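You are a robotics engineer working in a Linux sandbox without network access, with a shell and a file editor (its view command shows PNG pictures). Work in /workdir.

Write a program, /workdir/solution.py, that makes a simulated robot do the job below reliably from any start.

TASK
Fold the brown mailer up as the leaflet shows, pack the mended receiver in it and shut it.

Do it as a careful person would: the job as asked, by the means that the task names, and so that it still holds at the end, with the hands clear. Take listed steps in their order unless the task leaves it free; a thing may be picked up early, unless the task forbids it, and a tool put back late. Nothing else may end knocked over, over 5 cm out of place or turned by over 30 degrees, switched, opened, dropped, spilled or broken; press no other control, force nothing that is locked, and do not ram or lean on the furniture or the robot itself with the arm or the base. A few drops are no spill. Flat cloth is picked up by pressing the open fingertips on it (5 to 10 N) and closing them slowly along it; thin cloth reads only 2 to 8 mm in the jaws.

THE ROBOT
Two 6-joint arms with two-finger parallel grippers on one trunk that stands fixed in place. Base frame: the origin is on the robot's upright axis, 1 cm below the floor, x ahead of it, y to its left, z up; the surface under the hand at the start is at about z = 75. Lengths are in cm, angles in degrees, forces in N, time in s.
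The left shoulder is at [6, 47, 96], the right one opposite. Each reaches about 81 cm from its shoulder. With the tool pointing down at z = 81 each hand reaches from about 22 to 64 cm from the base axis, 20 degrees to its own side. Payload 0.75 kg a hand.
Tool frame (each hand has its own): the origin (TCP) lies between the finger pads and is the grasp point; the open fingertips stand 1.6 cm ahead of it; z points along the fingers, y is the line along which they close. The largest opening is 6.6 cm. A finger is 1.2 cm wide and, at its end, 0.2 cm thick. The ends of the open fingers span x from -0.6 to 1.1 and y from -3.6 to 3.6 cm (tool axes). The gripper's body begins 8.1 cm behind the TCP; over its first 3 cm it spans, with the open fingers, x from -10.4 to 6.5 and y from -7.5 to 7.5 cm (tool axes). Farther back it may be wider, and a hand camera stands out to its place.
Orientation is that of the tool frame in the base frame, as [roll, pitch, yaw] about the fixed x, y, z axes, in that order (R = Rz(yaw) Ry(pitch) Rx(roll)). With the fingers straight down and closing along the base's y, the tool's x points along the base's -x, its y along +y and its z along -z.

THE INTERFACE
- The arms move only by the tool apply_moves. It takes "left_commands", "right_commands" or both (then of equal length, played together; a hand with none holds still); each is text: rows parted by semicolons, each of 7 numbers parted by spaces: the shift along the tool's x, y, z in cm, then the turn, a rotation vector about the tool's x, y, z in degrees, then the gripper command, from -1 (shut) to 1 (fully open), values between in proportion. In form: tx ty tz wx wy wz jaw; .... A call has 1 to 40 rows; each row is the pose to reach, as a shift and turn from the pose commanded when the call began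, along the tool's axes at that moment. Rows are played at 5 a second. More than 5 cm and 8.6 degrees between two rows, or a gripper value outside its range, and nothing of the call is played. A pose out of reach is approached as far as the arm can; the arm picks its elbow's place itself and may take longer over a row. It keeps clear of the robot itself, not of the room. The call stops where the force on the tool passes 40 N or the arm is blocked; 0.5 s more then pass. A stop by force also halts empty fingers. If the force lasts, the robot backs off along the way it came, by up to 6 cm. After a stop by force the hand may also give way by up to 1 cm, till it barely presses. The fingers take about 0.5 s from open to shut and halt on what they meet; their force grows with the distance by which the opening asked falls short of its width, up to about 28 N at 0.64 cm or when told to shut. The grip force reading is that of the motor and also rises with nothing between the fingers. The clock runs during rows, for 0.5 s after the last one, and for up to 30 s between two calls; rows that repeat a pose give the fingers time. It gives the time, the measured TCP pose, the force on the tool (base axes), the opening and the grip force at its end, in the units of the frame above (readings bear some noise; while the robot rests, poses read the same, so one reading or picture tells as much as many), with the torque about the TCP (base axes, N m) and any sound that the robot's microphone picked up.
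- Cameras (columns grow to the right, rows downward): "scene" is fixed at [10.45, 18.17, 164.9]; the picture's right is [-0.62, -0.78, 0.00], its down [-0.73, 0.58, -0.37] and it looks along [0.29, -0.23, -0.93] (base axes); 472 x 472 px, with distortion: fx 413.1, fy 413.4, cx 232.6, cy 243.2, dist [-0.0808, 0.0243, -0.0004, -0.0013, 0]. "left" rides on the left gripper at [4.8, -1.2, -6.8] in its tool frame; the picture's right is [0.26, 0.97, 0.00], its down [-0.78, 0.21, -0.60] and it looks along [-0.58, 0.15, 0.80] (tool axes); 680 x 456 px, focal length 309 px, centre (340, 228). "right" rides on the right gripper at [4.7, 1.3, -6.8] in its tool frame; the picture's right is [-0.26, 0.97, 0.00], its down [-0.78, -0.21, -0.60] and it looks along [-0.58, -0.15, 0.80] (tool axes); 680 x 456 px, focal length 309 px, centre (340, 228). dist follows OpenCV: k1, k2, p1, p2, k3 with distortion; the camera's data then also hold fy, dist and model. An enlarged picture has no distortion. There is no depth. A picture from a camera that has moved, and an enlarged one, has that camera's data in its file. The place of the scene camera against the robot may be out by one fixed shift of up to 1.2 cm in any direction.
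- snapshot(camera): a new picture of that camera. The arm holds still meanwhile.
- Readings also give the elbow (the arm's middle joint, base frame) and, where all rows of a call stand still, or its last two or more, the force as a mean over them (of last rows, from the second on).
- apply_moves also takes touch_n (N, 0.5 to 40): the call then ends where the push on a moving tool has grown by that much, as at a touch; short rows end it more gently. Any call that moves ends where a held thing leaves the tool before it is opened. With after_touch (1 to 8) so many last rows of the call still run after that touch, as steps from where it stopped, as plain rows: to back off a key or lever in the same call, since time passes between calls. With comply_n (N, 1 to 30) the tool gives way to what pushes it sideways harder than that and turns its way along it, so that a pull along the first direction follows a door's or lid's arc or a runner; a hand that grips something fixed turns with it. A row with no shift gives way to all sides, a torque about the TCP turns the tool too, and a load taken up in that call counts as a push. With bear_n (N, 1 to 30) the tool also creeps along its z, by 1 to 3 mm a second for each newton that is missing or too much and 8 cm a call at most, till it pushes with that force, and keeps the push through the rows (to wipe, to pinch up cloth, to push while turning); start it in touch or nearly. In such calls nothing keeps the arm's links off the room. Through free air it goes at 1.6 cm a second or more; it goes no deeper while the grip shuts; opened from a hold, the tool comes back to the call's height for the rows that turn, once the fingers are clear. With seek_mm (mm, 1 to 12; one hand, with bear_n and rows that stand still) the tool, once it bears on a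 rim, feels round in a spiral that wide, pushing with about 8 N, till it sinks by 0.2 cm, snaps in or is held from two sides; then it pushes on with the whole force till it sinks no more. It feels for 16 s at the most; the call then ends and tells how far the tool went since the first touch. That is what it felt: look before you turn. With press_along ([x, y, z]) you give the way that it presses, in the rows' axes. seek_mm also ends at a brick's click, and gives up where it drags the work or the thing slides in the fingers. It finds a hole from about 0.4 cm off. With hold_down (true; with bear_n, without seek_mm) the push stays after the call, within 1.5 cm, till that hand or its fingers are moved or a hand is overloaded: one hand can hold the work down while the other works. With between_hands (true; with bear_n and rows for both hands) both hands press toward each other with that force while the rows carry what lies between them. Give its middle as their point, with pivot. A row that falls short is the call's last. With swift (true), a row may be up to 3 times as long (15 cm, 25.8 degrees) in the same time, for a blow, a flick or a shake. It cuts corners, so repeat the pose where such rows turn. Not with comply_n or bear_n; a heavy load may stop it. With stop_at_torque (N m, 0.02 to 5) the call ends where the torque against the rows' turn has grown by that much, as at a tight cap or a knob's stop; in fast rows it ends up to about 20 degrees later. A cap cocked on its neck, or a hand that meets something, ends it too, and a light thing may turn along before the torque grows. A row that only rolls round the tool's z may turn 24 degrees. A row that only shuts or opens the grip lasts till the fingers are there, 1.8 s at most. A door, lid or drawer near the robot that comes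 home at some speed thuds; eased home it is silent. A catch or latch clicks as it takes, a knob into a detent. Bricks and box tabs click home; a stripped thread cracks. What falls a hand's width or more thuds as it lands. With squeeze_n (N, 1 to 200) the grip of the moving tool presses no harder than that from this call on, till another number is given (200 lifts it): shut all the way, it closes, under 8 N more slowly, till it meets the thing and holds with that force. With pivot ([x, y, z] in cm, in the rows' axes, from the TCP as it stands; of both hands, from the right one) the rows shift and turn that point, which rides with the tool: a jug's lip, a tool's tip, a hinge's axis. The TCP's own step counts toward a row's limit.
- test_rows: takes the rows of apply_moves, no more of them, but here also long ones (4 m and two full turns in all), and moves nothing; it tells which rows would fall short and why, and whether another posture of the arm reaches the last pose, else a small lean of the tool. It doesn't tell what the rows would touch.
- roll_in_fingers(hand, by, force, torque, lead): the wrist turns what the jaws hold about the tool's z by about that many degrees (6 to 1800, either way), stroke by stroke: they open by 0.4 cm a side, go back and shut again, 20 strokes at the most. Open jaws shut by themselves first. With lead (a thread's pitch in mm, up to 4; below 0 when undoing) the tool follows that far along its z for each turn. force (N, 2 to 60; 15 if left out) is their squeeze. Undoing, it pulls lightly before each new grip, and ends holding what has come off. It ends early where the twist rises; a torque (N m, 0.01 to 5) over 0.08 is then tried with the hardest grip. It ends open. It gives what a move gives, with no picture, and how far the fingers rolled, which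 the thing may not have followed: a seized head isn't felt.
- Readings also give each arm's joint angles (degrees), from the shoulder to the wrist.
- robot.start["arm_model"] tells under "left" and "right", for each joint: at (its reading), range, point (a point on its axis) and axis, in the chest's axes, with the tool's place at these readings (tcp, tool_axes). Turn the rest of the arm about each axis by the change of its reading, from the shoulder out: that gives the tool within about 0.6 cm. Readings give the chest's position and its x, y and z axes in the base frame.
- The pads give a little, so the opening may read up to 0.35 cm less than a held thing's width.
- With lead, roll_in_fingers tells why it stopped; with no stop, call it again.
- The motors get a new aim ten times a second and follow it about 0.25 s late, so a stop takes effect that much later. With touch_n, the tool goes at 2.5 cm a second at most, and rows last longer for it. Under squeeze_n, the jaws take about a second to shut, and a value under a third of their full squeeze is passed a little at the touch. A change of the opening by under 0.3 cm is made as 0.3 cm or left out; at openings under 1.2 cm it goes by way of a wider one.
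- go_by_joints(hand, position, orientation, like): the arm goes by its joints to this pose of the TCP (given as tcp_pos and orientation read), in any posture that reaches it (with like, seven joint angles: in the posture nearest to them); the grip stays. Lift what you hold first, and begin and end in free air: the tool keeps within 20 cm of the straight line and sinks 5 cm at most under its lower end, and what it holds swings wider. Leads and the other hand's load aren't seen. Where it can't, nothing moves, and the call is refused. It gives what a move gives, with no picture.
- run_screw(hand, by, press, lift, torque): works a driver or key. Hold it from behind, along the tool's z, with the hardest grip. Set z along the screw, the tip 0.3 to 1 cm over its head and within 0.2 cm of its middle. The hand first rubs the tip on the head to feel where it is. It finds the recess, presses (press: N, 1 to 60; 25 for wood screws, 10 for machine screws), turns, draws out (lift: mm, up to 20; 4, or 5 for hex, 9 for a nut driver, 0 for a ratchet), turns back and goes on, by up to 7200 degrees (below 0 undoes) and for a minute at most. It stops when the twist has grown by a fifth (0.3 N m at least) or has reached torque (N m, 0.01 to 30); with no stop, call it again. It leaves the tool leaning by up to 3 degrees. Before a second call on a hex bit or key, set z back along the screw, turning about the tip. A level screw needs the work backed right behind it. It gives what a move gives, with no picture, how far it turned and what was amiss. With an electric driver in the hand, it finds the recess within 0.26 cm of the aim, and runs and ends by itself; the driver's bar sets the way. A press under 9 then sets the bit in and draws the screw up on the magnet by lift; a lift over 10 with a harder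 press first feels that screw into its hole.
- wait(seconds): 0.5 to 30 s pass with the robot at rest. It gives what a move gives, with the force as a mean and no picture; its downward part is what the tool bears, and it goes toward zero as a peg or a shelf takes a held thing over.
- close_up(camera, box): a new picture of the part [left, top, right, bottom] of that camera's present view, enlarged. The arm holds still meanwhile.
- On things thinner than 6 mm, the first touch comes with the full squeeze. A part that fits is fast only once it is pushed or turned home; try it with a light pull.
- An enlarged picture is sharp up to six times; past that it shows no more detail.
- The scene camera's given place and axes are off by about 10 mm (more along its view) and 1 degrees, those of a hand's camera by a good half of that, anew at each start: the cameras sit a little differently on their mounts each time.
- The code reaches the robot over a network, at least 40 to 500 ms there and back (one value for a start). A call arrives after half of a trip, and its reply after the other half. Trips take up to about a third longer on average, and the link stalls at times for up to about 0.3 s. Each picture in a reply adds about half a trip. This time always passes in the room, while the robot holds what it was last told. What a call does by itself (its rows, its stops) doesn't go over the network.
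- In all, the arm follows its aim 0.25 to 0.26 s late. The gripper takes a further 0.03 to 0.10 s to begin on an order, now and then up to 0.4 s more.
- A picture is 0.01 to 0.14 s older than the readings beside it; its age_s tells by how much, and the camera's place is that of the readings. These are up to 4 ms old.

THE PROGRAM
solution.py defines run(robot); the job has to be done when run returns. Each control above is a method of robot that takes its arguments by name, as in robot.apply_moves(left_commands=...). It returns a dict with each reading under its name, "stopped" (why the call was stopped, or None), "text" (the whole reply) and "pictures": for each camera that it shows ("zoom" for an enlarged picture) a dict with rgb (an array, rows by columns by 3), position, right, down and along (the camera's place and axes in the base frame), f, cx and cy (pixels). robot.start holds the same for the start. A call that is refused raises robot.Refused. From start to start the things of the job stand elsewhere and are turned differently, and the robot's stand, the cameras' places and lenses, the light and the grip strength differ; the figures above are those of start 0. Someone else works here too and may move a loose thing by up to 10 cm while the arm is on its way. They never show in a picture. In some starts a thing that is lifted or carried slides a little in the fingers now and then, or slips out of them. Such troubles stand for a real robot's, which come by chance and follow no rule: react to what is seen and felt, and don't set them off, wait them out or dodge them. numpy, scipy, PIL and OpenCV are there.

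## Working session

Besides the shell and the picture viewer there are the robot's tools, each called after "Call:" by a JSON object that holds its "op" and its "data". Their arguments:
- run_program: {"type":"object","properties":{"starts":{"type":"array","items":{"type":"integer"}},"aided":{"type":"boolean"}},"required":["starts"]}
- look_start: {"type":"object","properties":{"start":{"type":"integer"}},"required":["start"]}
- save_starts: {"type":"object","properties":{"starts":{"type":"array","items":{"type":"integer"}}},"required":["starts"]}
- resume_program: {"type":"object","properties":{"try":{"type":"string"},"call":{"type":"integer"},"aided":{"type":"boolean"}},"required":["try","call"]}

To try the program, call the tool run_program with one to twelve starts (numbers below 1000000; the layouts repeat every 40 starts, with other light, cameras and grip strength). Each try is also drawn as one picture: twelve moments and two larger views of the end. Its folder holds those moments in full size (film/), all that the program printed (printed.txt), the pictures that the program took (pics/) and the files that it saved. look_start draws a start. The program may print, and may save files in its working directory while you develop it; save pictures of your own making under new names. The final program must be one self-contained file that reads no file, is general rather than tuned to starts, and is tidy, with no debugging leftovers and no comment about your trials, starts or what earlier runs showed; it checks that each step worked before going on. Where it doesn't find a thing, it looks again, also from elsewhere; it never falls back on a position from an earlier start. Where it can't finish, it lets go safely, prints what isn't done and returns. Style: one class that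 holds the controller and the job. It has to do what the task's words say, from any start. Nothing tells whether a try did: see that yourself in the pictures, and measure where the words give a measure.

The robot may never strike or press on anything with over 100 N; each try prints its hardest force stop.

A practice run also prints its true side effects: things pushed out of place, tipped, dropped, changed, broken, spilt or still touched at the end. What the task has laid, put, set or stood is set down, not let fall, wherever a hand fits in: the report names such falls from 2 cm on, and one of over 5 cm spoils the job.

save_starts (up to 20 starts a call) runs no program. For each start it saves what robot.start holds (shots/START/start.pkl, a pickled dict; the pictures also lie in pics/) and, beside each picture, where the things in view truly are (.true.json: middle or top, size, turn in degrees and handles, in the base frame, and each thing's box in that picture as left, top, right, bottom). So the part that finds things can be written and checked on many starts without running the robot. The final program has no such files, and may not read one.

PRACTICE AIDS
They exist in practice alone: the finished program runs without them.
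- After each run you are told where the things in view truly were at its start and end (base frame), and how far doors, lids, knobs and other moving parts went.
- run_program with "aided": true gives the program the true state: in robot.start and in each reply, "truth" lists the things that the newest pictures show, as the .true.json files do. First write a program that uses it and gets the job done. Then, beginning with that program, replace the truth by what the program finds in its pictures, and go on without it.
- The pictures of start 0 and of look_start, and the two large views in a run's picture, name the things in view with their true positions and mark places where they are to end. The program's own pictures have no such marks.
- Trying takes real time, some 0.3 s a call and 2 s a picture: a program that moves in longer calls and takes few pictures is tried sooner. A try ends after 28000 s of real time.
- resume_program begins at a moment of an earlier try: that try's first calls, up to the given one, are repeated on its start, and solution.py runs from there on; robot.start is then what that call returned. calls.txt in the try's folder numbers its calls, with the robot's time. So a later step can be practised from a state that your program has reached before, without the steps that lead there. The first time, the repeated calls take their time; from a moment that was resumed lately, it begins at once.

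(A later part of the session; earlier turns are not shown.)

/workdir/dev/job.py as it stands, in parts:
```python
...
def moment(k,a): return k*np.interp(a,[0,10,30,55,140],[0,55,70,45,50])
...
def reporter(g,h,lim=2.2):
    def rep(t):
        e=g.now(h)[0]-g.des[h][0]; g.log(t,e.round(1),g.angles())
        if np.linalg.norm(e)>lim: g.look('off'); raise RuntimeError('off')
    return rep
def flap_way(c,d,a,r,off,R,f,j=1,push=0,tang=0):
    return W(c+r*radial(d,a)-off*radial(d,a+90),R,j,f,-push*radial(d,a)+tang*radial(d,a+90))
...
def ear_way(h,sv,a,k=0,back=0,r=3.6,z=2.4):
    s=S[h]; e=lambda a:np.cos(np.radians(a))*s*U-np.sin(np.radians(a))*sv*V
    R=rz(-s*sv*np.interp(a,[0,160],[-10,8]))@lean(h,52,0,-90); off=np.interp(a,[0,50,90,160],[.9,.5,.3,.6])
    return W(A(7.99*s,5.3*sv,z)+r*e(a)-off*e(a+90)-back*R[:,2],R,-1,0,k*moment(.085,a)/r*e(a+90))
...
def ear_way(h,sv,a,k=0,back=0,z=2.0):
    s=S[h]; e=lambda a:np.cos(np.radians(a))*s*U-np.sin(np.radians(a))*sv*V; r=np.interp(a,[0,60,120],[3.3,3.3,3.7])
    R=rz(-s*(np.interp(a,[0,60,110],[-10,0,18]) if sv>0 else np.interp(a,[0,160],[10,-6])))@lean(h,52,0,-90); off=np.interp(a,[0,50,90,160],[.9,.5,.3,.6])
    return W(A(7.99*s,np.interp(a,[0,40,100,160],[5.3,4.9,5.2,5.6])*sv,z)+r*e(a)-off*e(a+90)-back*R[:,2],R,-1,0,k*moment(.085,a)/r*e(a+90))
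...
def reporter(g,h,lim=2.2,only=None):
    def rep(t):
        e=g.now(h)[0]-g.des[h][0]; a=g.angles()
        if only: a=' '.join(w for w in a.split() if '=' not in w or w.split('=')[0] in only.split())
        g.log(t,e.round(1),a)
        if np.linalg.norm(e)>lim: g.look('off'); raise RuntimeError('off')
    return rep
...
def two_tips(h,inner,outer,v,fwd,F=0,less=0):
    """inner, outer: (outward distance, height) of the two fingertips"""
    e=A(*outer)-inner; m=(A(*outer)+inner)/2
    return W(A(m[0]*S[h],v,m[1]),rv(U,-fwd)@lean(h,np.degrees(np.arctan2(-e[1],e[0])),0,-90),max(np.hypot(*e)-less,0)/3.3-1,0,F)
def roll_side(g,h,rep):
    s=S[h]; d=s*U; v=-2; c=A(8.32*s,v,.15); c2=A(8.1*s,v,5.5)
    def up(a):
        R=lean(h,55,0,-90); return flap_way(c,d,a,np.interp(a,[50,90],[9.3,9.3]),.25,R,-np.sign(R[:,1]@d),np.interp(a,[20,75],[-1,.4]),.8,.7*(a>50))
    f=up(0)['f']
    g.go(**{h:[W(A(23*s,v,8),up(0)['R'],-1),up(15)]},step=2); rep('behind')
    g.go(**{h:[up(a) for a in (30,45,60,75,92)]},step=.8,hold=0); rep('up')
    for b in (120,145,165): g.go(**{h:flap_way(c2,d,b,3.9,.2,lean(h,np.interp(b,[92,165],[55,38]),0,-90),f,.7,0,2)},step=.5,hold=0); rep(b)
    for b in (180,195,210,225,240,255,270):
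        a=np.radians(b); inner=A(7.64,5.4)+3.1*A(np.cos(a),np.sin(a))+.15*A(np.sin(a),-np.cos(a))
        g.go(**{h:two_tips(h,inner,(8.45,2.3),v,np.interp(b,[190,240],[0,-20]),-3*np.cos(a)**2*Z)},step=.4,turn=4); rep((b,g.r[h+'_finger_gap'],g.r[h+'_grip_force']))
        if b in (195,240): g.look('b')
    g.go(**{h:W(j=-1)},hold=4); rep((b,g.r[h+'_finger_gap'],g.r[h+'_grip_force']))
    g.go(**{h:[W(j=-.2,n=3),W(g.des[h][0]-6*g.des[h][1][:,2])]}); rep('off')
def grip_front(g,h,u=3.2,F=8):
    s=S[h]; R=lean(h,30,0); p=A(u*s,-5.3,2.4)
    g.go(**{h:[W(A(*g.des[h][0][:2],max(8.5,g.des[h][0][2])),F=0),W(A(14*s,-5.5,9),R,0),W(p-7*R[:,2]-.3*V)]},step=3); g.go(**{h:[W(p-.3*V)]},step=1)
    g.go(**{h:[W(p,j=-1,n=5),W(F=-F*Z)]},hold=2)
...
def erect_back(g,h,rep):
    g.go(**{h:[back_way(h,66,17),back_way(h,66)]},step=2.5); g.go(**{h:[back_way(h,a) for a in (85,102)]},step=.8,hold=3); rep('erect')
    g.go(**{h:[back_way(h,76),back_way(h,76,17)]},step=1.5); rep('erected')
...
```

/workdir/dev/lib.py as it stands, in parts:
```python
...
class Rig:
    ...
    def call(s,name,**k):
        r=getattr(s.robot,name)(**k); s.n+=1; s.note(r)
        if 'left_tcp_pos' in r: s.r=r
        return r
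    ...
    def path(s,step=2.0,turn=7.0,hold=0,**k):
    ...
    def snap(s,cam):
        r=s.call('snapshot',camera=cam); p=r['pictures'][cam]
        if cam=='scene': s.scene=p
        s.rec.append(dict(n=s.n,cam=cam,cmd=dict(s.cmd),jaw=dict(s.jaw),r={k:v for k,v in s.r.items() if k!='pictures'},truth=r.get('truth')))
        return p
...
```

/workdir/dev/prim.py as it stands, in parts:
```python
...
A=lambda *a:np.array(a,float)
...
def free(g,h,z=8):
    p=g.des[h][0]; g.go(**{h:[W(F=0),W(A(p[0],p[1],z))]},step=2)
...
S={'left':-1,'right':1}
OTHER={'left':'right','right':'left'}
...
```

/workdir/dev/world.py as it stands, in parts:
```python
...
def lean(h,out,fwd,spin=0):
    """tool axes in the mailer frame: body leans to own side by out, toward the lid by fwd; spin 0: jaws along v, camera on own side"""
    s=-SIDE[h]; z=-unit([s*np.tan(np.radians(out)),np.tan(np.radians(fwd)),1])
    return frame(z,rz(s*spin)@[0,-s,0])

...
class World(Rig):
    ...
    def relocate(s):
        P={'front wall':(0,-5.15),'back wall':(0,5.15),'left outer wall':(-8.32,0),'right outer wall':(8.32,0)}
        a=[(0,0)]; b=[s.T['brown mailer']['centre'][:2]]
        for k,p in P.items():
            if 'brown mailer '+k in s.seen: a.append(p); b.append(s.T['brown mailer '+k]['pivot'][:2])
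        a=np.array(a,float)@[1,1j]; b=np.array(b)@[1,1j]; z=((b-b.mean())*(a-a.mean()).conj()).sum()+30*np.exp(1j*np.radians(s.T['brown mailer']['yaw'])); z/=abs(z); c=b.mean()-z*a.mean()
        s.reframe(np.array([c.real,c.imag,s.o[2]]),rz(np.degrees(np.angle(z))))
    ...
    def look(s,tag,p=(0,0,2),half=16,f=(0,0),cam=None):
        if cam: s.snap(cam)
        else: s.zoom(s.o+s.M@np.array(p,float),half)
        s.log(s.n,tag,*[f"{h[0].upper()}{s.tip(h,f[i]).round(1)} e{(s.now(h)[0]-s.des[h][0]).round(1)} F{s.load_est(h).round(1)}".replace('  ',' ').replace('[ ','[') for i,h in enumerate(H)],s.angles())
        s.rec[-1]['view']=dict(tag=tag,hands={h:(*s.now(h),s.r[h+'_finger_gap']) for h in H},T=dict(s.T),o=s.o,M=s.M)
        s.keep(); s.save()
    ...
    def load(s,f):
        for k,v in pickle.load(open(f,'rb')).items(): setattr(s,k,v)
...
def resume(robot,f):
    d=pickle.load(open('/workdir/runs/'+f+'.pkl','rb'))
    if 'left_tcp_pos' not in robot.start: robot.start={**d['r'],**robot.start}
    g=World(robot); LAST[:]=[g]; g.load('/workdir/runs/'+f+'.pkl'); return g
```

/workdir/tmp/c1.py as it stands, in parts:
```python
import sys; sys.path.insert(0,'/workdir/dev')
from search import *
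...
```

```bash
cd /workdir; N=6 ./show 3 520; cat dev/vis.py
```

```text
runs/072_start21
113 held L[-16.9 7.6 9.2] e[0.1 -0.1 0.1] F[-1.1 -1.3 -0.9] R[3.2 -5.4 2.4] e[0. -0.1 0. ] F[-2. 1.2 -17.2] FW=89 BW=86 lfe=85 lbe=78 rbe=-11 LID=2 lw=20 | [38.8, 1.6, 74.3] -91.0 t0
planted [0.2 -0.2 -0.1] FW=90 BW=86 lfe=85 lbe=78 | [38.8, 1.6, 74.3] -91.0 t0
first [0.5 0.2 -0.1] FW=90 BW=85 lfe=85 lbe=78 LT=12 LI=44 | [38.9, 1.4, 74.3] -92.0 t0
dug [-0. 0. 0.1] FW=90 BW=86 lfe=85 lbe=78 LI=19 | [38.8, 1.4, 74.3] -91.0 t0
in [-0.1 -0.1 0. ] FW=90 BW=86 lfe=85 lbe=78 LO=2 LI=19 | [38.8, 1.4, 74.3] -91.0 t0
15 [-0.1 -0.1 0. ] FW=90 BW=86 lfe=85 lbe=78 LO=13 LT=4 LI=23 | [38.8, 1.4, 74.3] -91.0 t0
30 [0.2 -0.2 0.3] FW=90 BW=86 lfe=85 lbe=78 LO=29 LT=6 LI=27 | [38.8, 1.4, 74.3] -91.0 t0
50 [0.1 -0.2 0.1] FW=90 BW=84 lfe=86 lbe=80 LO=46 LT=6 LI=27 | [38.8, 1.4, 74.3] -91.0 t0
70 [0.1 -0.4 0.1] FW=90 BW=80 lfe=88 lbe=83 LO=66 LT=5 LI=24 | [38.8, 1.4, 74.3] -91.0 t0
90 [0.2 -0.3 0. ] FW=90 BW=80 lfe=89 lbe=88 LO=86 LT=5 LI=24 | [38.8, 1.4, 74.3] -91.0 t0
down [0.1 -0.1 0.2] FW=90 BW=80 lfe=85 LO=40 LI=20 | [38.8, 1.4, 74.3] -91.0 t0
127 cracked L[-18.3 -2.4 9.7] e[0.1 -0.1 0.2] F[0.5 1. 0.1] R[3.6 -5.2 2.4] e[0.1 -0.1 0. ] F[-2. 1.1 -12.6] FW=90 BW=80 lfe=85 rbe=-11 LO=40 LI=20 LID=2 lw=26 | [38.8, 1.4, 74.3] -91.0 t0
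behind [0.2 -0.1 -0. ] FW=90 BW=80 lfe=85 lbe=78 LO=40 LI=20 | [38.8, 1.4, 74.3] -91.0 t0
up [0.1 -0.2 -0.1] FW=90 BW=79 lfe=89 lbe=87 LO=81 LT=4 LI=25 | [38.8, 1.4, 74.3] -91.0 t0
120 [0.3 -0.2 0. ] FW=90 BW=79 lfe=90 lbe=90 LO=90 LT=7 LI=30 | [38.8, 1.4, 74.3] -91.0 t0
145 [0.1 -0.2 -0. ] FW=90 BW=79 lfe=90 lbe=90 LO=90 LT=14 LI=45 | [38.8, 1.4, 74.3] -91.0 t0
165 [0.1 -0.2 -0.1] FW=90 BW=79 lfe=90 lbe=90 LO=90 LT=16 LI=64 | [38.8, 1.4, 74.3] -91.0 t0
(180, 5.14, 0.9) [-0.2 -0.2 -0.2] FW=90 BW=79 lfe=89 lbe=89 LO=88 LT=16 LI=87 | [38.8, 1.4, 74.3] -91.0 t0
(195, 4.55, 0.8) [-0. -0.1 -0.1] FW=90 BW=79 lfe=90 lbe=90 LO=90 LT=13 LI=99 | [38.8, 1.4, 74.3] -91.0 t0
135 b L[-6.6 -2.1 3.5] e[-0. -0.1 -0.1] F[0.2 0.1 -8.6] R[3.4 -5.2 2.4] e[0.1 -0.1 0. ] F[-2.4 1.3 -13.3] FW=90 BW=79 lfe=90 lbe=90 rbe=-11 LO=90 LT=13 LI=99 LID=2 lw=26 | [38.8, 1.4, 74.3] -91.0 t0
(210, 3.79, 0.3) [-0. -0. 0.1] FW=90 BW=79 lfe=90 lbe=90 LO=90 LT=13 LI=112 | [38.8, 1.4, 74.3] -91.0 t0
(225, 3.16, 0.8) [0. 0.1 0.2] FW=90 BW=79 lfe=90 lbe=90 LO=90 LT=12 LI=125 | [38.8, 1.4, 74.3] -92.0 t0
(240, 2.46, 2.6) [0.2 0.2 0.2] FW=90 BW=79 lfe=90 lbe=90 LO=90 LT=18 LI=131 | [38.9, 1.3, 74.3] -92.0 t0
139 b L[-7. -1.8 2.8] e[0.2 0.2 0.2] F[1.2 0.8 -5.8] R[3.5 -5.2 2.4] e[0.2 -0.1 0. ] F[-2.5 1.2 -13.3] FW=90 BW=79 lfe=90 lbe=90 rbe=-11 LO=90 LT=18 LI=131 LID=2 lw=26 | [38.9, 1.3, 74.3] -92.0 t0
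(255, 1.85, 4.7) [0.3 0.2 0.2] FW=90 BW=79 lfe=90 lbe=90 LO=90 LT=34 LI=127 | [38.9, 1.3, 74.3] -92.0 t0
(270, 1.22, 11.1) [0.3 0.1 0.2] FW=90 BW=80 lfe=90 lbe=90 LO=90 LT=46 LI=125 | [38.8, 1.4, 74.3] -91.0 t0
(270, 0.83, 20.1) [0.2 0.1 0.2] FW=90 BW=80 lfe=90 lbe=90 LO=91 LT=56 LI=122 | [38.9, 1.4, 74.3] -92.0 t0
 clearance 143 0.1 left rail/dummy
off [-0.1 -0.1 -0.1] FW=90 BW=80 lfe=86 lbe=78 LO=52 LT=28 LI=73 | [38.8, 1.4, 74.3] -91.0 t0
145 done L[-20. -0.1 11.9] e[-0. -0.1 -0.1] F[-0.3 -0.2 2.3] R[3.5 -5.2 2.4] e[0.1 -0.1 -0. ] F[-2.6 1.3 -13.9] FW=90 BW=80 lfe=86 rbe=-11 LT=28 LI=73 LID=2 lw=26 | [38.8, 1.4, 74.3] -91.0 t0
import numpy as np, cv2
from scipy.spatial.transform import Rotation as Rot
from scipy.optimize import least_squares
from scipy.ndimage import map_coordinates
from lib import project,unit,rz
HALF=[(0,-9.35),(0.55,-9.5),(0.95,-9.9),(1.12,-10.45),(8.0,-10.45),(8.0,-10.25),(10.2,-10.1),(12.68,-8.65),(12.68,-5.9),(12.25,-5.45),(12.25,-5.32),(13.63,-5.32),(13.63,-4.9),(19.33,-4.57),(19.33,-1.15),(19.63,-0.8),(19.63,0.8),(19.33,1.15),(19.33,4.57),(13.63,4.9),(13.63,5.32),(12.25,5.32),(12.25,5.45),(12.68,5.9),(12.68,8.65),(10.2,10.1),(8.0,10.25),(8.0,10.46),(7.25,10.46),(7.25,10.65),(7.9,10.8),(8.6,11.15),(9.25,11.65),(10.15,12.65),(11.0,13.95),(11.57,15.0),(11.57,18.25),(7.25,19.85),(7.25,20.4),(6.75,20.4),(6.75,22.95),(6.58,23.8),(6.1,24.5),(5.39,24.98),(4.5,25.15),(0,25.15)]
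OUT=np.array(HALF+[(-u,v) for u,v in HALF[-2:0:-1]])
def samples(poly,step=0.5,minlen=0.6):
    P=[];N=[]
    for a,b in zip(poly,np.roll(poly,-1,0)):
        L=np.linalg.norm(b-a)
        if L<minlen: continue
        n=max(1,int(L/step)); d=(b-a)/L
        for t in (np.arange(n)+.5)/n: P.append(a+(b-a)*t); N.append([d[1],-d[0]])
    return np.array(P),np.array(N)
def moved(pic,x,about=None):
    R=Rot.from_rotvec(x[3:6],degrees=True).as_matrix(); q=dict(pic)
    c=pic['position'] if about is None else about
    q['position']=c+R@(pic['position']-c)+x[:3]
    for k in('right','down','along'): q[k]=R@pic[k]
    return q
def maps(pic):
    f=cv2.GaussianBlur(pic['rgb'].astype(np.float32),(0,0),0.7)
    return f[...,0]-f[...,2], f.max(2)
def find_edges(pic,P,N,reach,mp):
    warm,val=mp
    a=project(pic,P); T=np.cross([0,0,1.],N); t=project(pic,P+T*.05)-a; t/=np.linalg.norm(t,axis=1)[:,None]
    n=np.column_stack([t[:,1],-t[:,0]]); n*=np.sign(((project(pic,P+N*.05)-a)*n).sum(1))[:,None]
    s=np.arange(-reach-3,reach+3.1,0.5); q=a[:,None]+s[None,:,None]*n[:,None]-0.5
    w=map_coordinates(warm,[q[...,1],q[...,0]],order=1,cval=np.nan); v=map_coordinates(val,[q[...,1],q[...,0]],order=1,cval=0)
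    g=np.nan_to_num(w[:,4:-8]-w[:,8:-4]); vin=v[:,:-12]; vout=v[:,12:]
    ok=(vout>0.3*vin)&(np.nan_to_num(w[:,:-12])>0.12*vin)&(np.nan_to_num(w[:,12:],nan=999)<0.5*np.nan_to_num(w[:,:-12])*vout/(vin+1))
    sc=g*ok/(1+(s[6:-6]/reach)**2); k=sc.argmax(1); i=np.arange(len(k))
    good=(sc[i,k]>8)&(k>0)&(k<g.shape[1]-1)&((P-pic['position'])@pic['along']>2)
    k=np.clip(k,1,g.shape[1]-2); den=g[i,k-1]-2*g[i,k]+g[i,k+1]
    d=s[6:-6][k]+np.clip(0.25*(g[i,k-1]-g[i,k+1])/np.minimum(den,-1e-3),-.5,.5)
    return a+d[:,None]*n,n,good
def fit_cam(pic,o,M,about=None,x0=None):
    P2,N2=samples(OUT); P=o+np.column_stack([P2,np.full(len(P2),.3)])@M.T; N=np.column_stack([N2,np.zeros(len(N2))])@M.T
    mp=maps(pic); x=np.zeros(6) if x0 is None else x0
    for reach in (40,30,20,12,8,5,3,3):
        e,n,g=find_edges(moved(pic,x,about),P,N,reach,mp)
        if g.sum()<15: return None
        f=lambda x:np.r_[((project(moved(pic,x,about),P[g])-e[g])*n[g]).sum(1),x*np.r_[[.5]*3,[.1]*3]*reach/6]
        x=least_squares(f,x,loss='cauchy',f_scale=reach/5).x
    r=f(x)[:-6]
    return x,g.sum(),np.median(abs(r)),(P2[g],N2[g],r)

FING=np.array([[1.427,4.804,-1.51],[.776,3.514,1.6],[.776,3.3,1.6],[-.204,3.3,1.6],[-1.27,3.582,-1.51]])
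def nominal_cam(h):
    s=1 if h=='left' else -1
    al=unit([-.5764,.153*s,.8027]); ri=np.array([.256*s,.9667,0]); ri=unit(ri-al*(ri@al))
    return dict(position=np.array([4.77,-1.28*s,-6.78]),right=ri,down=np.cross(al,ri),along=al,f=308.8,cx=340.,cy=228.)
def finger_samples(F):
    P=[];T=[]
    for sg in (1,-1):
        G=F*[1,sg,1]
        for a,b,n in ((0,1,14),(2,3,10),(3,4,14)):
            for t in np.linspace(.1,.9,n): P.append(G[a]+(G[b]-G[a])*t); T.append((G[b]-G[a])*sg)
    return np.array(P),np.array(T)
def finger_edges(cam,val,F,shift=None,reach=6):
    P,T=finger_samples(F); a=project(cam,P); t=project(cam,P+T*.01)-a; t/=np.linalg.norm(t,axis=1)[:,None]; n=np.column_stack([-t[:,1],t[:,0]])
    at=lambda q:map_coordinates(val,[q[...,1]-.5,q[...,0]-.5],order=1,mode='nearest')
    if shift:
        S=np.stack(np.meshgrid(np.arange(-shift,shift+1,2),np.arange(-shift,shift+1,2)),-1).reshape(-1,1,2); k=len(a)//2
        for sl in (slice(0,k),slice(k,None)):
            sc=np.clip(at(a[sl]+S+3*n[sl])-at(a[sl]+S-3*n[sl]),-.6,.6).sum(1); a[sl]+=S[sc.argmax(),0]
    s=np.arange(-reach,reach+.1,.5); w=np.exp(at(a[:,None]+s[None,:,None]*n[:,None])); g=w[:,3:]-w[:,:-3]; k=g.argmax(1); i=np.arange(len(k))
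    good=(k>0)&(k<g.shape[1]-1)&(g[i,k]>10); k=np.clip(k,1,g.shape[1]-2)
    d=s[k]+.75+np.clip(.25*(g[i,k-1]-g[i,k+1])/np.minimum(g[i,k-1]-2*g[i,k]+g[i,k+1],-1e-3),-.5,.5)
    return a+d[:,None]*n,n,good
def fit_mount(h,rgbs,F=None):
    F=FING if F is None else F
    val=np.log(np.max([cv2.GaussianBlur(r.astype(np.float32).mean(2),(0,0),.7) for r in rgbs],0)+8)
    cam=nominal_cam(h); x=np.zeros(6); P,_=finger_samples(F)
    for sh,reach in ((70,6),(10,5),(0,4),(0,3)):
        e,n,g=finger_edges(moved(cam,x),val,F,sh,reach)
        f=lambda x:np.r_[((project(moved(cam,x),P[g])-e[g])*n[g]).sum(1),x*1.0]
        x=least_squares(f,x,loss='soft_l1').x
    return x,(e,n,g),np.median(abs(f(x)[:-6]))
```

View /workdir/tmp/a.png

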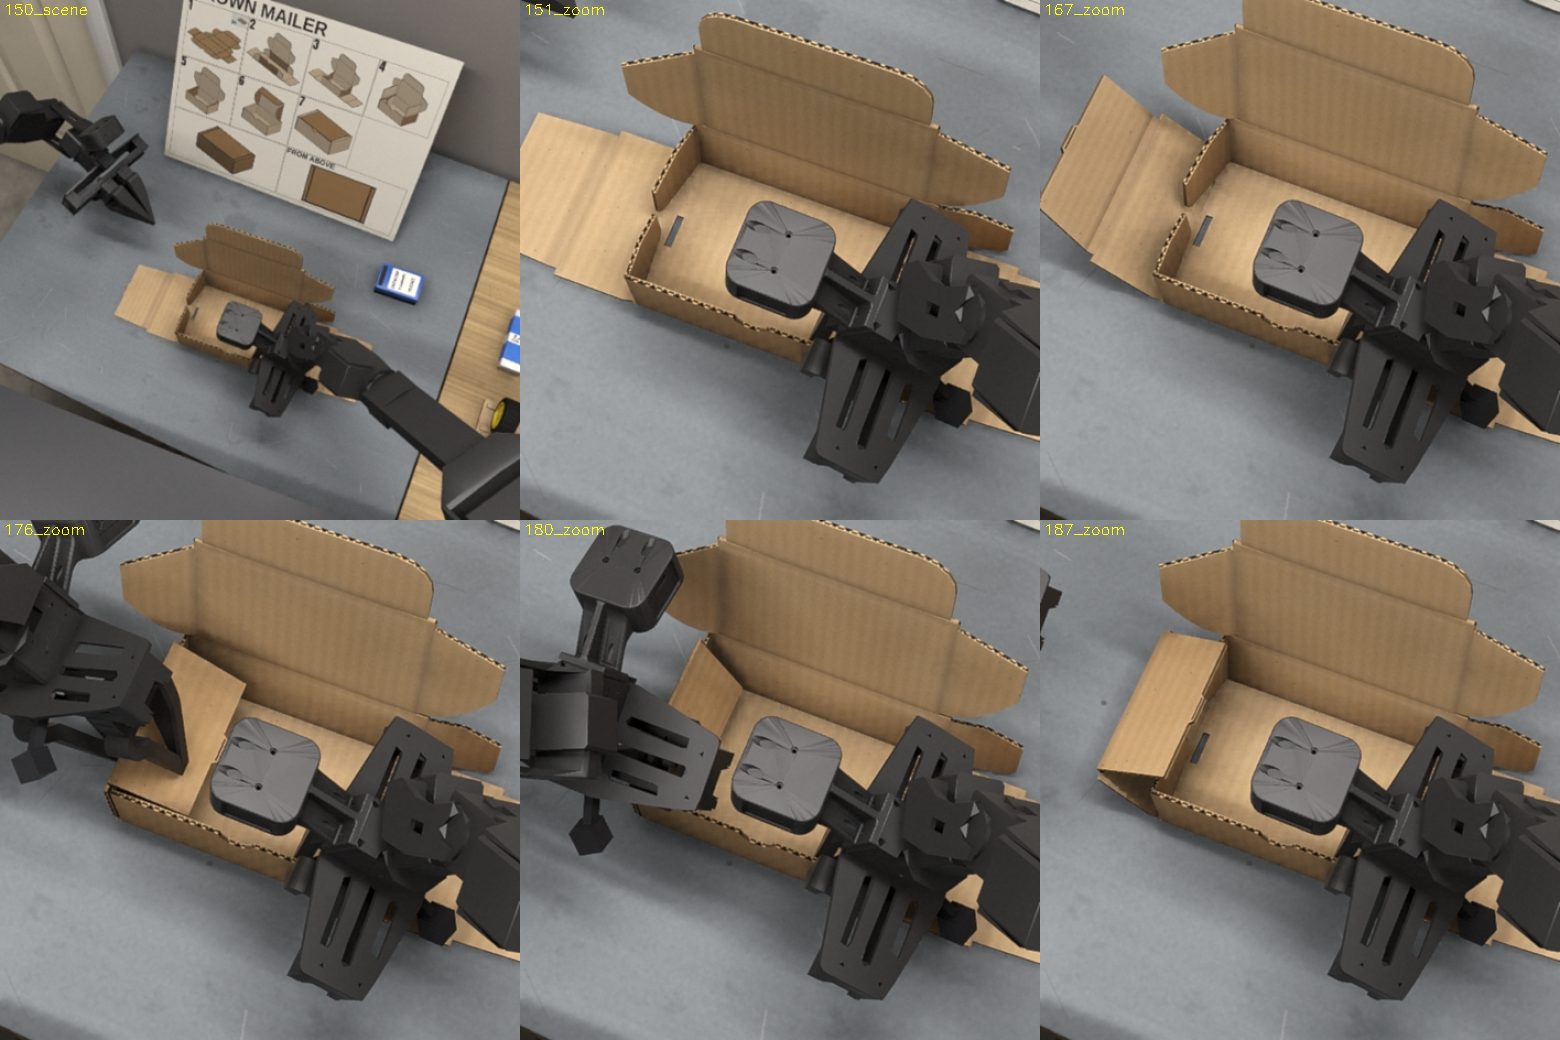

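```bash
cd /workdir; cat runs/072_start21/calls.txt | tail -25 | cut -c1-200; ls start0/pics; python3 - <<'E'
import pickle
d=pickle.load(open('runs/072_start21/state139.pkl','rb'))
for k,v in d['T'].items(): print(k,v)
E
```

```text
121 293.1 s apply_moves
122 294.6 s apply_moves
123 296.2 s apply_moves
124 297.8 s apply_moves
125 299.4 s apply_moves
126 303.0 s apply_moves
127 303.1 s close_up
128 306.3 s apply_moves
129 310.2 s apply_moves
130 312.1 s apply_moves
131 313.3 s apply_moves
132 314.6 s apply_moves
133 316.0 s apply_moves
134 317.2 s apply_moves
135 317.3 s close_up
136 318.8 s apply_moves
137 320.3 s apply_moves
138 321.8 s apply_moves
139 321.9 s close_up
140 323.6 s apply_moves
141 324.8 s apply_moves
142 326.4 s apply_moves
143 331.3 s apply_moves
144 334.5 s apply_moves
145 334.6 s close_up
000_left.json
000_left.png
000_right.json
000_right.png
000_scene.json
000_scene.png
brown mailer {'name': 'brown mailer', 'centre': [38.9, 1.3, 74.3], 'size': [16.6, 10.3, 0.3], 'yaw': -92.0, 'tilt': 0, 'foot_top_z': [74.1, 74.4]}
mended receiver {'name': 'mended receiver', 'centre': [53.9, -18.9, 75.3], 'size': [4.4, 6.8, 2.4], 'yaw': -1.0, 'tilt': 0, 'foot_top_z': [74.1, 76.5]}
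brown mailer inside {'name': 'brown mailer inside', 'top': [39.3, 1.3, 74.4], 'size': [12.2, 7.6], 'yaw': -92.0}
brown mailer left front ear {'name': 'brown mailer left front ear', 'centre': [36.3, 9.4, 76.8], 'handles': [[38.0, 9.4, 76.4]], 'moves': 'turns', 'axis': [0.0, 0.0, -1.0], 'pivot': [34.0, 9.5, 77.0], 'now': 90.0, 'shut_open': [90.0, 0.0]}
brown mailer left outer wall {'name': 'brown mailer left outer wall', 'centre': [39.2, 9.6, 76.9], 'moves': 'turns', 'axis': [1.0, -0.03, 0.0], 'pivot': [39.2, 9.7, 74.3], 'now': 90.4, 'shut_open': [90.0, 0.0]}
brown mailer front wall {'name': 'brown mailer front wall', 'centre': [33.8, 1.5, 76.9], 'moves': 'turns', 'axis': [0.03, 1.0, 0.0], 'pivot': [33.8, 1.5, 74.3], 'now': 90.0, 'shut_open': [90.0, 0.0]}
brown mailer left wall top {'name': 'brown mailer left wall top', 'centre': [39.2, 9.5, 79.9], 'moves': 'turns', 'axis': [1.0, -0.03, 0.0], 'pivot': [39.2, 9.6, 79.6], 'now': 17.8, 'shut_open': [90.0, 0.0]}
brown mailer left inner wall {'name': 'brown mailer left inner wall', 'centre': [39.1, 8.1, 78.0], 'handles': [[39.1, 7.2, 76.4]], 'moves': 'turns', 'axis': [1.0, -0.03, 0.0], 'pivot': [39.2, 9.4, 80.2], 'now': 131.1, 'shut_open': [90.0, 0.0]}
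brown mailer left back ear {'name': 'brown mailer left back ear', 'centre': [42.6, 9.2, 77.2], 'handles': [[40.8, 9.3, 77.1]], 'moves': 'turns', 'axis': [0.19, -0.01, 0.98], 'pivot': [44.8, 9.1, 76.9], 'now': 89.9, 'shut_open': [90.0, 0.0]}
brown mailer back wall {'name': 'brown mailer back wall', 'centre': [44.6, 1.1, 76.9], 'moves': 'turns', 'axis': [-0.03, -1.0, 0.0], 'pivot': [44.1, 1.2, 74.3], 'now': 79.2, 'shut_open': [90.0, 0.0]}
brown mailer right front ear {'name': 'brown mailer right front ear', 'centre': [33.4, -8.7, 76.8], 'handles': [[33.3, -10.4, 76.4]], 'moves': 'turns', 'axis': [0.0, 0.0, 1.0], 'pivot': [33.5, -6.5, 77.0], 'now': -1.1, 'shut_open': [90.0, 0.0]}
brown mailer right outer wall {'name': 'brown mailer right outer wall', 'centre': [38.5, -9.7, 74.3], 'moves': 'turns', 'axis': [-1.0, 0.03, 0.0], 'pivot': [38.6, -7.0, 74.3], 'now': 0.4, 'shut_open': [90.0, 0.0]}
brown mailer right inner wall {'name': 'brown mailer right inner wall', 'centre': [38.4, -15.5, 74.3], 'handles': [[38.4, -17.3, 74.3]], 'moves': 'turns', 'axis': [-1.0, 0.02, 0.0], 'pivot': [38.5, -12.9, 74.3], 'now': 0.2, 'shut_open': [90.0, 0.0]}
brown mailer right wall top {'name': 'brown mailer right wall top', 'centre': [38.4, -12.6, 74.3], 'moves': 'turns', 'axis': [-1.0, 0.03, 0.0], 'pivot': [38.4, -12.3, 74.3], 'now': -0.2, 'shut_open': [90.0, 0.0]}
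brown mailer left lid wing {'name': 'brown mailer left lid wing', 'centre': [45.3, 10.0, 84.6], 'handles': [[44.9, 11.6, 85.8]], 'moves': 'turns', 'axis': [0.16, -0.01, 0.99], 'pivot': [46.1, 8.3, 84.2], 'now': 25.5, 'shut_open': [90.0, 0.0]}
brown mailer right back ear {'name': 'brown mailer right back ear', 'centre': [44.6, -9.0, 76.7], 'handles': [[44.8, -10.7, 76.2]], 'moves': 'turns', 'axis': [-0.19, 0.01, -0.98], 'pivot': [44.3, -6.8, 76.9], 'now': -11.4, 'shut_open': [90.0, 0.0]}
brown mailer lid {'name': 'brown mailer lid', 'centre': [45.8, 1.1, 84.4], 'moves': 'turns', 'axis': [-0.03, -1.0, 0.0], 'pivot': [45.0, 1.1, 79.5], 'now': 1.7, 'shut_open': [90.0, 0.0]}
racing wheel {'name': 'racing wheel', 'centre': [29.2, -44.4, 77.7], 'size': [5.6, 5.6, 2.4], 'yaw': 176.0, 'tilt': 90, 'foot_top_z': [74.8, 80.6]}
wheel board {'name': 'wheel board', 'centre': [33.5, -41.3, 74.7], 'size': [12.4, 14.0, 1.2], 'yaw': -94.0, 'tilt': 0, 'foot_top_z': [74.1, 75.3]}
car battery {'name': 'car battery', 'centre': [50.7, -38.4, 75.2], 'size': [3.4, 9.6, 2.2], 'yaw': -94.0, 'tilt': 0, 'foot_top_z': [74.1, 76.3]}
brown mailer right lid wing {'name': 'brown mailer right lid wing', 'centre': [44.4, -7.8, 84.6], 'handles': [[44.4, -9.5, 85.7]], 'moves': 'turns', 'axis': [-0.04, 0.0, -1.0], 'pivot': [44.4, -5.9, 84.4], 'now': 0.1, 'shut_open': [90.0, 0.0]}
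brown mailer tuck flap {'name': 'brown mailer tuck flap', 'centre': [45.0, 1.4, 91.8], 'handles': [[45.0, 1.4, 93.3]], 'moves': 'turns', 'axis': [-0.02, -1.0, 0.0], 'pivot': [45.0, 1.4, 89.5], 'now': 0.1, 'shut_open': [90.0, 0.0]}
leaflet {'name': 'leaflet', 'centre': [72.4, 4.1, 87.4], 'size': [42.0, 19.3, 26.5], 'yaw': -94.0, 'tilt': 0, 'foot_top_z': [74.1, 100.7]}
```

```bash
cd /workdir; cat > solution.py <<'E'
import sys; sys.path.insert(0,'/workdir/dev')
from job import *
@guarded
def run(robot):
    g=resume(robot,'072_start21/state139'); h='left'; o='right'; rep=reporter(g,h,only='FW BW LO LT LI'); g.snap('left'); g.relocate()
    R=lambda t:rep((t,g.r[h+'_finger_gap'],g.r[h+'_grip_force']))
    for b in (255,270):
        a=np.radians(b); inner=A(7.64,5.4)+3.1*A(np.cos(a),np.sin(a))+.15*A(np.sin(a),-np.cos(a))
        g.go(**{h:two_tips(h,inner,(8.45,2.3),-2,-20)},step=.4,turn=4); R(b)
    for F in (6,12,18,24):
        g.go(left=W(F=-F*Z),hold=2); R(F)
    g.go(**{h:W(j=-1)},hold=4); R('pinch')
    g.go(**{h:[W(F=0),W(j=-.2,n=3),W(g.des[h][0]-6*g.des[h][1][:,2]-1*U)]}); rep('off'); g.look('end')
E
```

```text
(no output)
```

Call:
{"op": "resume_program", "data": {"try": "072_start21", "call": 139, "aided": true}}

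```text
start 21: the program ran to its end; ended at 327 s after 4 calls; force stops 0; side effects: post box front is still touched; post box left side is still touched; post box left inner is still touched; picture: runs/073_start21/film.png
truly, at the start (base frame, cm): brown mailer middle [37.2, 6.4, 74.3], turned -95.0 degrees; mended receiver middle [53.9, -18.9, 75.3], turned -1.0 degrees; brown mailer inside top [37.6, 6.4, 74.4], turned -95.0 degrees; brown mailer left front ear middle [30.4, 17.2, 74.3], turned to -0.0 degrees (shut 90.0, open 0.0); brown mailer left outer wall middle [38.1, 17.4, 74.3], turned to -0.0 degrees (shut 90.0, open 0.0); brown mailer front wall middle [29.4, 7.1, 74.3], turned to 0.0 degrees (shut 90.0, open 0.0); brown mailer left wall top middle [38.4, 20.3, 74.3], turned to -0.0 degrees (shut 90.0, open 0.0); brown mailer left inner wall middle [38.6, 23.2, 74.3], turned to -0.0 degrees (shut 90.0, open 0.0); brown mailer left back ear middle [45.7, 15.9, 74.3], turned to 0.0 degrees (shut 90.0, open 0.0); brown mailer back wall middle [45.0, 5.7, 74.3], turned to -0.0 degrees (shut 90.0, open 0.0); brown mailer right front ear middle [28.7, -3.1, 74.3], turned to -0.0 degrees (shut 90.0, open 0.0); brown mailer right outer wall middle [36.3, -4.6, 74.3], turned to -0.0 degrees (shut 90.0, open 0.0); brown mailer right inner wall middle [35.8, -10.4, 74.3], turned to -0.0 degrees (shut 90.0, open 0.0); brown mailer right wall top middle [36.0, -7.5, 74.3], turned to -0.0 degrees (shut 90.0, open 0.0); brown mailer left lid wing middle [53.4, 14.2, 74.3], turned to 0.0 degrees (shut 90.0, open 0.0); brown mailer right back ear middle [44.0, -4.4, 74.3], turned to 0.0 degrees (shut 90.0, open 0.0)
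truly, at the end (base frame, cm): brown mailer middle [38.9, 1.3, 74.3], turned -92.0 degrees; mended receiver middle [53.9, -18.9, 75.3], turned -1.0 degrees; brown mailer inside top [39.3, 1.3, 74.4], turned -92.0 degrees; brown mailer left front ear middle [36.2, 9.4, 76.8], turned to 89.9 degrees (shut 90.0, open 0.0); brown mailer left inner wall middle [39.2, 9.0, 77.4], turned to 122.1 degrees (shut 90.0, open 0.0); brown mailer left outer wall middle [39.2, 9.6, 76.9], turned to 90.5 degrees (shut 90.0, open 0.0); brown mailer left wall top middle [39.2, 9.3, 79.8], turned to 57.2 degrees (shut 90.0, open 0.0); brown mailer front wall middle [33.8, 1.5, 76.9], turned to 90.1 degrees (shut 90.0, open 0.0); brown mailer left back ear middle [42.6, 9.2, 77.1], turned to 89.9 degrees (shut 90.0, open 0.0); brown mailer right front ear middle [33.4, -8.7, 76.8], turned to -1.1 degrees (shut 90.0, open 0.0); brown mailer right outer wall middle [38.6, -9.7, 74.3], turned to 0.4 degrees (shut 90.0, open 0.0); brown mailer left lid wing middle [45.2, 10.1, 84.6], turned to 25.5 degrees (shut 90.0, open 0.0); brown mailer back wall middle [44.5, 1.2, 76.9], turned to 79.6 degrees (shut 90.0, open 0.0); brown mailer right wall top middle [38.5, -12.6, 74.3], turned to -0.2 degrees (shut 90.0, open 0.0); brown mailer right back ear middle [44.6, -9.0, 76.7], turned to -11.4 degrees (shut 90.0, open 0.0); brown mailer lid middle [45.8, 1.1, 84.4], turned to 1.7 degrees (shut 90.0, open 0.0)
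truly, parts that move: brown mailer left front ear turns from 90 (shut) to 0 (open) degrees: -0 at the start, -0 to 90.5 on the way, 89.9 at the end; brown mailer left outer wall turns from 90 (shut) to 0 (open) degrees: -0 at the start, -0 to 90.5 on the way, 90.5 at the end; brown mailer front wall turns from 90 (shut) to 0 (open) degrees: 0 at the start, 0 to 90.2 on the way, 90.1 at the end; brown mailer left wall top turns from 90 (shut) to 0 (open) degrees: -0 at the start, -0 to 57.2 on the way, 57.2 at the end; brown mailer left inner wall turns from 90 (shut) to 0 (open) degrees: -0 at the start, -0 to 131.1 on the way, 122.1 at the end; brown mailer left back ear turns from 90 (shut) to 0 (open) degrees: 0 at the start, 0 to 90.1 on the way, 89.9 at the end; brown mailer back wall turns from 90 (shut) to 0 (open) degrees: -0 at the start, -0 to 87.5 on the way, 79.6 at the end; brown mailer right front ear turns from 90 (shut) to 0 (open) degrees: -0 at the start, -1.1 to -0 on the way, -1.1 at the end
ABORT RuntimeError('stopped') ['run:110', 'run:11', 'go:91', 'play:51']
```

```bash
cd /workdir; N=1 ./show 1 600
```

```text
runs/073_start21
(255, 1.88, 5.4) [0.3 0.1 0.2] FW=90 BW=79 LO=90 LT=33 LI=127 | [38.9, 1.3, 74.3] -92.0 t0
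(270, 1.13, 8.2) [0.3 0.1 0.2] FW=90 BW=80 LO=90 LT=50 LI=124 | [38.9, 1.3, 74.3] -92.0 t0
 !! 143 stopped in row 4 (left hand): the held thing left the tool; the commanded pose is now the measured o []
ABORT RuntimeError('stopped') ['run:110', 'run:11', 'go:91', 'play:51']
```

```bash
cd /workdir; ls runs/070_start21; cat runs/070_start21/solution.py 2>/dev/null; cat >> dev/job.py <<'E'
def fold_ear(g,h,sv,rep,top=155,wait=6):
    g.go(**{h:[ear_way(h,sv,-28,back=6),ear_way(h,sv,-28)]},step=2)
    g.go(**{h:[ear_way(h,sv,a,1) for a in (*range(0,top,15),top)]},step=.5); rep('ear'); g.call('wait',seconds=wait)
    g.go(**{h:[ear_way(h,sv,a) for a in (135,110,85,65)]+[ear_way(h,sv,65,back=8)]},step=1); rep('out')
def tip_box(g,h,a):
    p,R=g.des[h]; Q=rv(-U,a); c=A(0,5.15,0); return W(c+Q@(p-c),Q@R,F=0)
def side_wall(g,h,rep):
    s=S[h]; o=OTHER[h]; d=s*U; v=-2; c=A(8.32*s,v,.15); c2=A(8.3*s,v,5.5); R=lean(h,55,0,-90); f=-np.sign(R[:,1]@d)
    up=lambda a,r=None:flap_way(c,d,a,r or np.interp(a,[5,35],[10.3,8.9]),.25,R,f,np.interp(a,[25,75],[-1,.4]),0,moment(.2,a)/9)
    home=W(*g.des[o]); F=g.F[o]
    g.go(**{h:[W(A(23*s,v,8),R,-1),up(4,12.5)]},step=2)
    g.go(**{o:[W(F=0),tip_box(g,o,13)]}); g.go(**{h:[up(4.5),up(14)]},step=.6); g.go(**{o:[home,W(F=F)]}); rep('under')
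    for a in (30,45,60,75,92): g.go(**{h:up(a)},step=.8,hold=0); rep(a)
    for b in (120,145,165): g.go(**{h:flap_way(c2,d,b,3.7,.25,lean(h,np.interp(b,[92,165],[55,38]),0,-90),f,.7,0,3)},step=.5,hold=0); rep(b)
    for b in (180,195,210,225,240,255,270):
        a=np.radians(b); inner=A(7.64,5.4)+3.1*A(np.cos(a),np.sin(a))+.15*A(np.sin(a),-np.cos(a))
        g.go(**{h:two_tips(h,inner,(8.45,2.3),v,np.interp(b,[190,240],[0,-20]),-3*np.cos(a)**2*Z)},step=.4,turn=4); rep((b,g.r[h+'_finger_gap'],g.r[h+'_grip_force']))
        if b in (240,): g.look('b')
    g.go(**{h:W(j=-1)},hold=4); rep((b,g.r[h+'_finger_gap'],g.r[h+'_grip_force']))
    g.go(**{h:[W(j=-.2,n=3),W(g.des[h][0]-6*g.des[h][1][:,2],rv(V,8*s)@g.des[h][1])]}); rep('off')
E
cat > solution.py <<'E'
import sys; sys.path.insert(0,'/workdir/dev')
from job import *
@guarded
def run(robot):
    g=resume(robot,'063_start21/state82'); h='left'; o='right'; rep=reporter(g,h,only='FW BW lfe lbe LO LT LI'); g.snap('left'); g.relocate()
    free(g,o); grip_front(g,o); g.look('held'); g.relocate()
    fold_ear(g,h,1,rep); fold_ear(g,h,-1,rep); erect_back(g,h,rep); g.look('ears'); g.relocate()
    side_wall(g,h,rep); g.go(left=W(A(-20,0,12))); g.look('done')
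E
```

```text
calls.txt
film
film.png
log.txt
pics
printed.txt
rec.pkl
solution.py
state106.pkl
state115.pkl
state123.pkl
state127.pkl
state88.pkl
import sys; sys.path.insert(0,'/workdir/dev')
from job import *
@guarded
def run(robot):
    g=resume(robot,'063_start21/state82'); h='left'; o='right'; rep=reporter(g,h,only='FW BW lfe lbe LO LT LI'); g.snap('left'); g.relocate()
    grip_front(g,o); g.look('held'); g.relocate()
    q=lambda t:t in (30,'out','down','first') and rep(t)
    fold_ear(g,h,1,q,152); fold_ear(g,h,-1,q,155); erect_back(g,h,rep); g.look('ears'); g.relocate()
    g.go(left=W(A(-22,-3,10),lean(h,10,0,-90)))
    crack_side(g,h,q); g.look('cracked'); g.relocate()
    roll_side(g,h,rep); g.go(left=W(A(-20,0,12))); g.look('done')
```

Call:
{"op": "resume_program", "data": {"try": "063_start21", "call": 82, "aided": true}}

```text
start 21: the program ran to its end; ended at 298 s after 38 calls; force stops 0; side effects: post box front is still touched; post box left side is still touched; post box left inner is still touched; picture: runs/074_start21/film.png
truly, at the start (base frame, cm): brown mailer middle [37.2, 6.4, 74.3], turned -95.0 degrees; mended receiver middle [53.9, -18.9, 75.3], turned -1.0 degrees; brown mailer inside top [37.6, 6.4, 74.4], turned -95.0 degrees; brown mailer left front ear middle [30.4, 17.2, 74.3], turned to -0.0 degrees (shut 90.0, open 0.0); brown mailer left outer wall middle [38.1, 17.4, 74.3], turned to -0.0 degrees (shut 90.0, open 0.0); brown mailer front wall middle [29.4, 7.1, 74.3], turned to 0.0 degrees (shut 90.0, open 0.0); brown mailer left wall top middle [38.4, 20.3, 74.3], turned to -0.0 degrees (shut 90.0, open 0.0); brown mailer left inner wall middle [38.6, 23.2, 74.3], turned to -0.0 degrees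 (shut 90.0, open 0.0); brown mailer left back ear middle [45.7, 15.9, 74.3], turned to 0.0 degrees (shut 90.0, open 0.0); brown mailer back wall middle [45.0, 5.7, 74.3], turned to -0.0 degrees (shut 90.0, open 0.0); brown mailer right front ear middle [28.7, -3.1, 74.3], turned to -0.0 degrees (shut 90.0, open 0.0); brown mailer right outer wall middle [36.3, -4.6, 74.3], turned to -0.0 degrees (shut 90.0, open 0.0); brown mailer right inner wall middle [35.8, -10.4, 74.3], turned to -0.0 degrees (shut 90.0, open 0.0); brown mailer right wall top middle [36.0, -7.5, 74.3], turned to -0.0 degrees (shut 90.0, open 0.0); brown mailer left lid wing middle [53.4, 14.2, 74.3], turned to 0.0 degrees (shut 90.0, open 0.0); brown mailer right back ear middle [44.0, -4.4, 74.3], turned to 0.0 degrees (shut 90.0, open 0.0)
truly, at the end (base frame, cm): brown mailer middle [39.6, 1.2, 74.3], turned -92.0 degrees; mended receiver middle [53.9, -18.9, 75.3], turned -1.0 degrees; brown mailer inside top [40.0, 1.1, 74.4], turned -92.0 degrees; brown mailer left front ear middle [36.9, 9.2, 76.8], turned to 91.2 degrees (shut 90.0, open 0.0); brown mailer left wall top middle [39.9, 9.3, 79.7], turned to 67.9 degrees (shut 90.0, open 0.0); brown mailer left inner wall middle [39.8, 8.1, 77.4], turned to 93.8 degrees (shut 90.0, open 0.0); brown mailer left outer wall middle [39.9, 9.5, 76.9], turned to 88.7 degrees (shut 90.0, open 0.0); brown mailer front wall middle [34.4, 1.3, 76.9], turned to 89.4 degrees (shut 90.0, open 0.0); brown mailer left back ear middle [43.3, 9.1, 77.1], turned to 89.1 degrees (shut 90.0, open 0.0); brown mailer right front ear middle [34.0, -8.9, 76.8], turned to -1.1 degrees (shut 90.0, open 0.0); brown mailer right outer wall middle [39.2, -9.8,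 74.3], turned to 0.6 degrees (shut 90.0, open 0.0); brown mailer left lid wing middle [46.0, 9.9, 84.6], turned to 25.3 degrees (shut 90.0, open 0.0); brown mailer back wall middle [45.2, 1.0, 76.9], turned to 79.5 degrees (shut 90.0, open 0.0); brown mailer right wall top middle [39.0, -12.8, 74.3], turned to -0.3 degrees (shut 90.0, open 0.0); brown mailer right back ear middle [45.2, -9.2, 76.7], turned to -11.4 degrees (shut 90.0, open 0.0); brown mailer lid middle [46.4, 0.9, 84.4], turned to 1.7 degrees (shut 90.0, open 0.0)
truly, parts that move: brown mailer left front ear turns from 90 (shut) to 0 (open) degrees: -0 at the start, -1.1 to 166.1 on the way, 91.2 at the end; brown mailer left outer wall turns from 90 (shut) to 0 (open) degrees: -0 at the start, -0 to 90.8 on the way, 88.7 at the end; brown mailer front wall turns from 90 (shut) to 0 (open) degrees: 0 at the start, 0 to 92.7 on the way, 89.4 at the end; brown mailer left wall top turns from 90 (shut) to 0 (open) degrees: -0 at the start, -0 to 78.9 on the way, 67.9 at the end; brown mailer left inner wall turns from 90 (shut) to 0 (open) degrees: -0 at the start, -0 to 93.9 on the way, 93.8 at the end; brown mailer left back ear turns from 90 (shut) to 0 (open) degrees: 0 at the start, -11.4 to 158.2 on the way, 89.1 at the end; brown mailer back wall turns from 90 (shut) to 0 (open) degrees: -0 at the start, -0 to 93 on the way, 79.5 at the end; brown mailer right front ear turns from 90 (shut) to 0 (open) degrees: -0 at the start, -1.1 to -0 on the way, -1.1 at the end
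ABORT RuntimeError('stopped') ['run:110', 'run:8', 'side_wall:224', 'go:91', 'play:51']
```

```bash
cd /workdir; N=3 ./show 3 500
```

```text
runs/074_start21
89 held L[-16.5 10. 8.8] e[0. 0. 0.1] F[0.1 0.2 -0.5] R[3.3 -5.4 2.3] e[0.1 -0.1 -0.1] F[-2.6 1.3 -22.7] FW=90 BW=85 lbe=-11 rbe=-11 LID=2 lw=19 | [39.0, 1.6, 74.3] -91.0 t0
 clearance 90 -2.7 left dummy/leaflet
 clearance 91 -0.7 left dummy/leaflet
ear [0. 0.1 0. ] FW=89 BW=76 lbe=158 | [39.0, 1.5, 74.3] -91.0 t0
out [0. -0.2 0.1] FW=90 BW=76 lbe=93 | [39.0, 1.5, 74.3] -91.0 t0
ear [0.3 -0.5 0.1] FW=90 BW=76 lfe=166 lbe=93 | [39.0, 1.5, 74.3] -91.0 t0
out [0. -0.1 0. ] FW=90 BW=76 lfe=98 lbe=93 | [39.0, 1.5, 74.3] -91.0 t0
erect [-0.2 0.5 0.5] FW=93 BW=93 lfe=98 lbe=93 | [39.0, 1.5, 74.5] -91.0 t3
erected [0. -0.1 0. ] FW=90 BW=88 lfe=98 lbe=93 | [39.0, 1.5, 74.3] -91.0 t0
101 ears L[-17. 7.7 9.1] e[0. -0.1 0. ] F[0.3 0.6 -0.2] R[3.3 -5.2 2.3] e[0.2 -0.1 -0.1] F[-2.4 1.2 -18.1] FW=90 BW=88 lfe=98 lbe=93 rbe=-11 LID=2 lw=20 | [39.0, 1.5, 74.3] -91.0 t0
 clearance 102 0.2 left rail/table
 clearance 103 0.2 left rail/table
 clearance 104 0.1 left rail/table
under [-0.2 0.2 0.1] FW=89 BW=84 lfe=98 lbe=93 LO=11 LT=8 LI=7 | [39.6, 1.2, 74.3] -92.0 t0
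30 [-0.1 0.2 0.3] FW=89 BW=84 lfe=98 lbe=93 LO=22 LT=14 LI=13 | [39.6, 1.2, 74.3] -92.0 t0
45 [-0. 0. 0.2] FW=89 BW=84 lfe=98 lbe=93 LO=39 LT=11 LI=9 | [39.6, 1.2, 74.3] -92.0 t0
60 [0.1 -0. 0.2] FW=89 BW=84 lfe=98 lbe=93 LO=54 LT=9 LI=7 | [39.5, 1.2, 74.3] -92.0 t0
75 [-0.1 -0.2 0. ] FW=89 BW=80 lfe=98 lbe=93 LO=68 LT=8 LI=6 | [39.5, 1.2, 74.3] -92.0 t0
92 [0.2 -0.2 0.1] FW=89 BW=78 lfe=98 lbe=93 LO=86 LT=8 LI=6 | [39.5, 1.2, 74.3] -92.0 t0
120 [0.4 -0.3 0.2] FW=89 BW=78 lfe=98 lbe=93 LO=91 LT=15 LI=12 | [39.5, 1.2, 74.3] -92.0 t0
145 [0.4 -0.3 0. ] FW=89 BW=78 lfe=98 lbe=93 LO=91 LT=38 LI=13 | [39.5, 1.2, 74.3] -92.0 t0
165 [0.3 -0.4 -0.2] FW=89 BW=78 lfe=98 lbe=93 LO=90 LT=61 LI=13 | [39.5, 1.2, 74.3] -92.0 t0
(180, 5.14, 0.8) [0.1 -0.3 -0.3] FW=89 BW=78 lfe=98 lbe=97 LO=88 LT=79 LI=17 | [39.5, 1.2, 74.3] -92.0 t0
(195, 4.63, 0.3) [0.1 -0.2 0. ] FW=89 BW=79 lfe=98 lbe=99 LO=90 LT=75 LI=31 | [39.5, 1.2, 74.3] -92.0 t0
(210, 3.78, 0.7) [0.3 -0.1 0.4] FW=89 BW=79 lfe=98 lbe=98 LO=91 LT=74 LI=45 | [39.5, 1.2, 74.3] -92.0 t0
(225, 3.12, 0.9) [0.3 -0. 0.4] FW=89 BW=79 lfe=98 lbe=96 LO=90 LT=72 LI=62 | [39.5, 1.2, 74.3] -92.0 t0
(240, 2.56, 0.5) [0.4 0.1 0.3] FW=89 BW=79 lfe=98 lbe=93 LO=90 LT=71 LI=79 | [39.6, 1.2, 74.3] -92.0 t0
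119 b L[-6.8 -1.9 2.9] e[0.4 0.1 0.3] F[-0.6 -0.1 -2.4] R[3.5 -4.7 2.2] e[0.5 0.3 -0.2] F[-3.1 0.7 -18.9] FW=89 BW=79 lfe=98 lbe=93 rbe=-11 LO=90 LT=71 LI=79 LID=2 lw=25 | [39.6, 1.2, 74.3] -92.0 t0
 !! 120 stopped in row 3 (left hand): the held thing left the tool; the commanded pose is now the measured o []
ABORT RuntimeError('stopped') ['run:110', 'run:8', 'side_wall:224', 'go:91', 'play:51']
```

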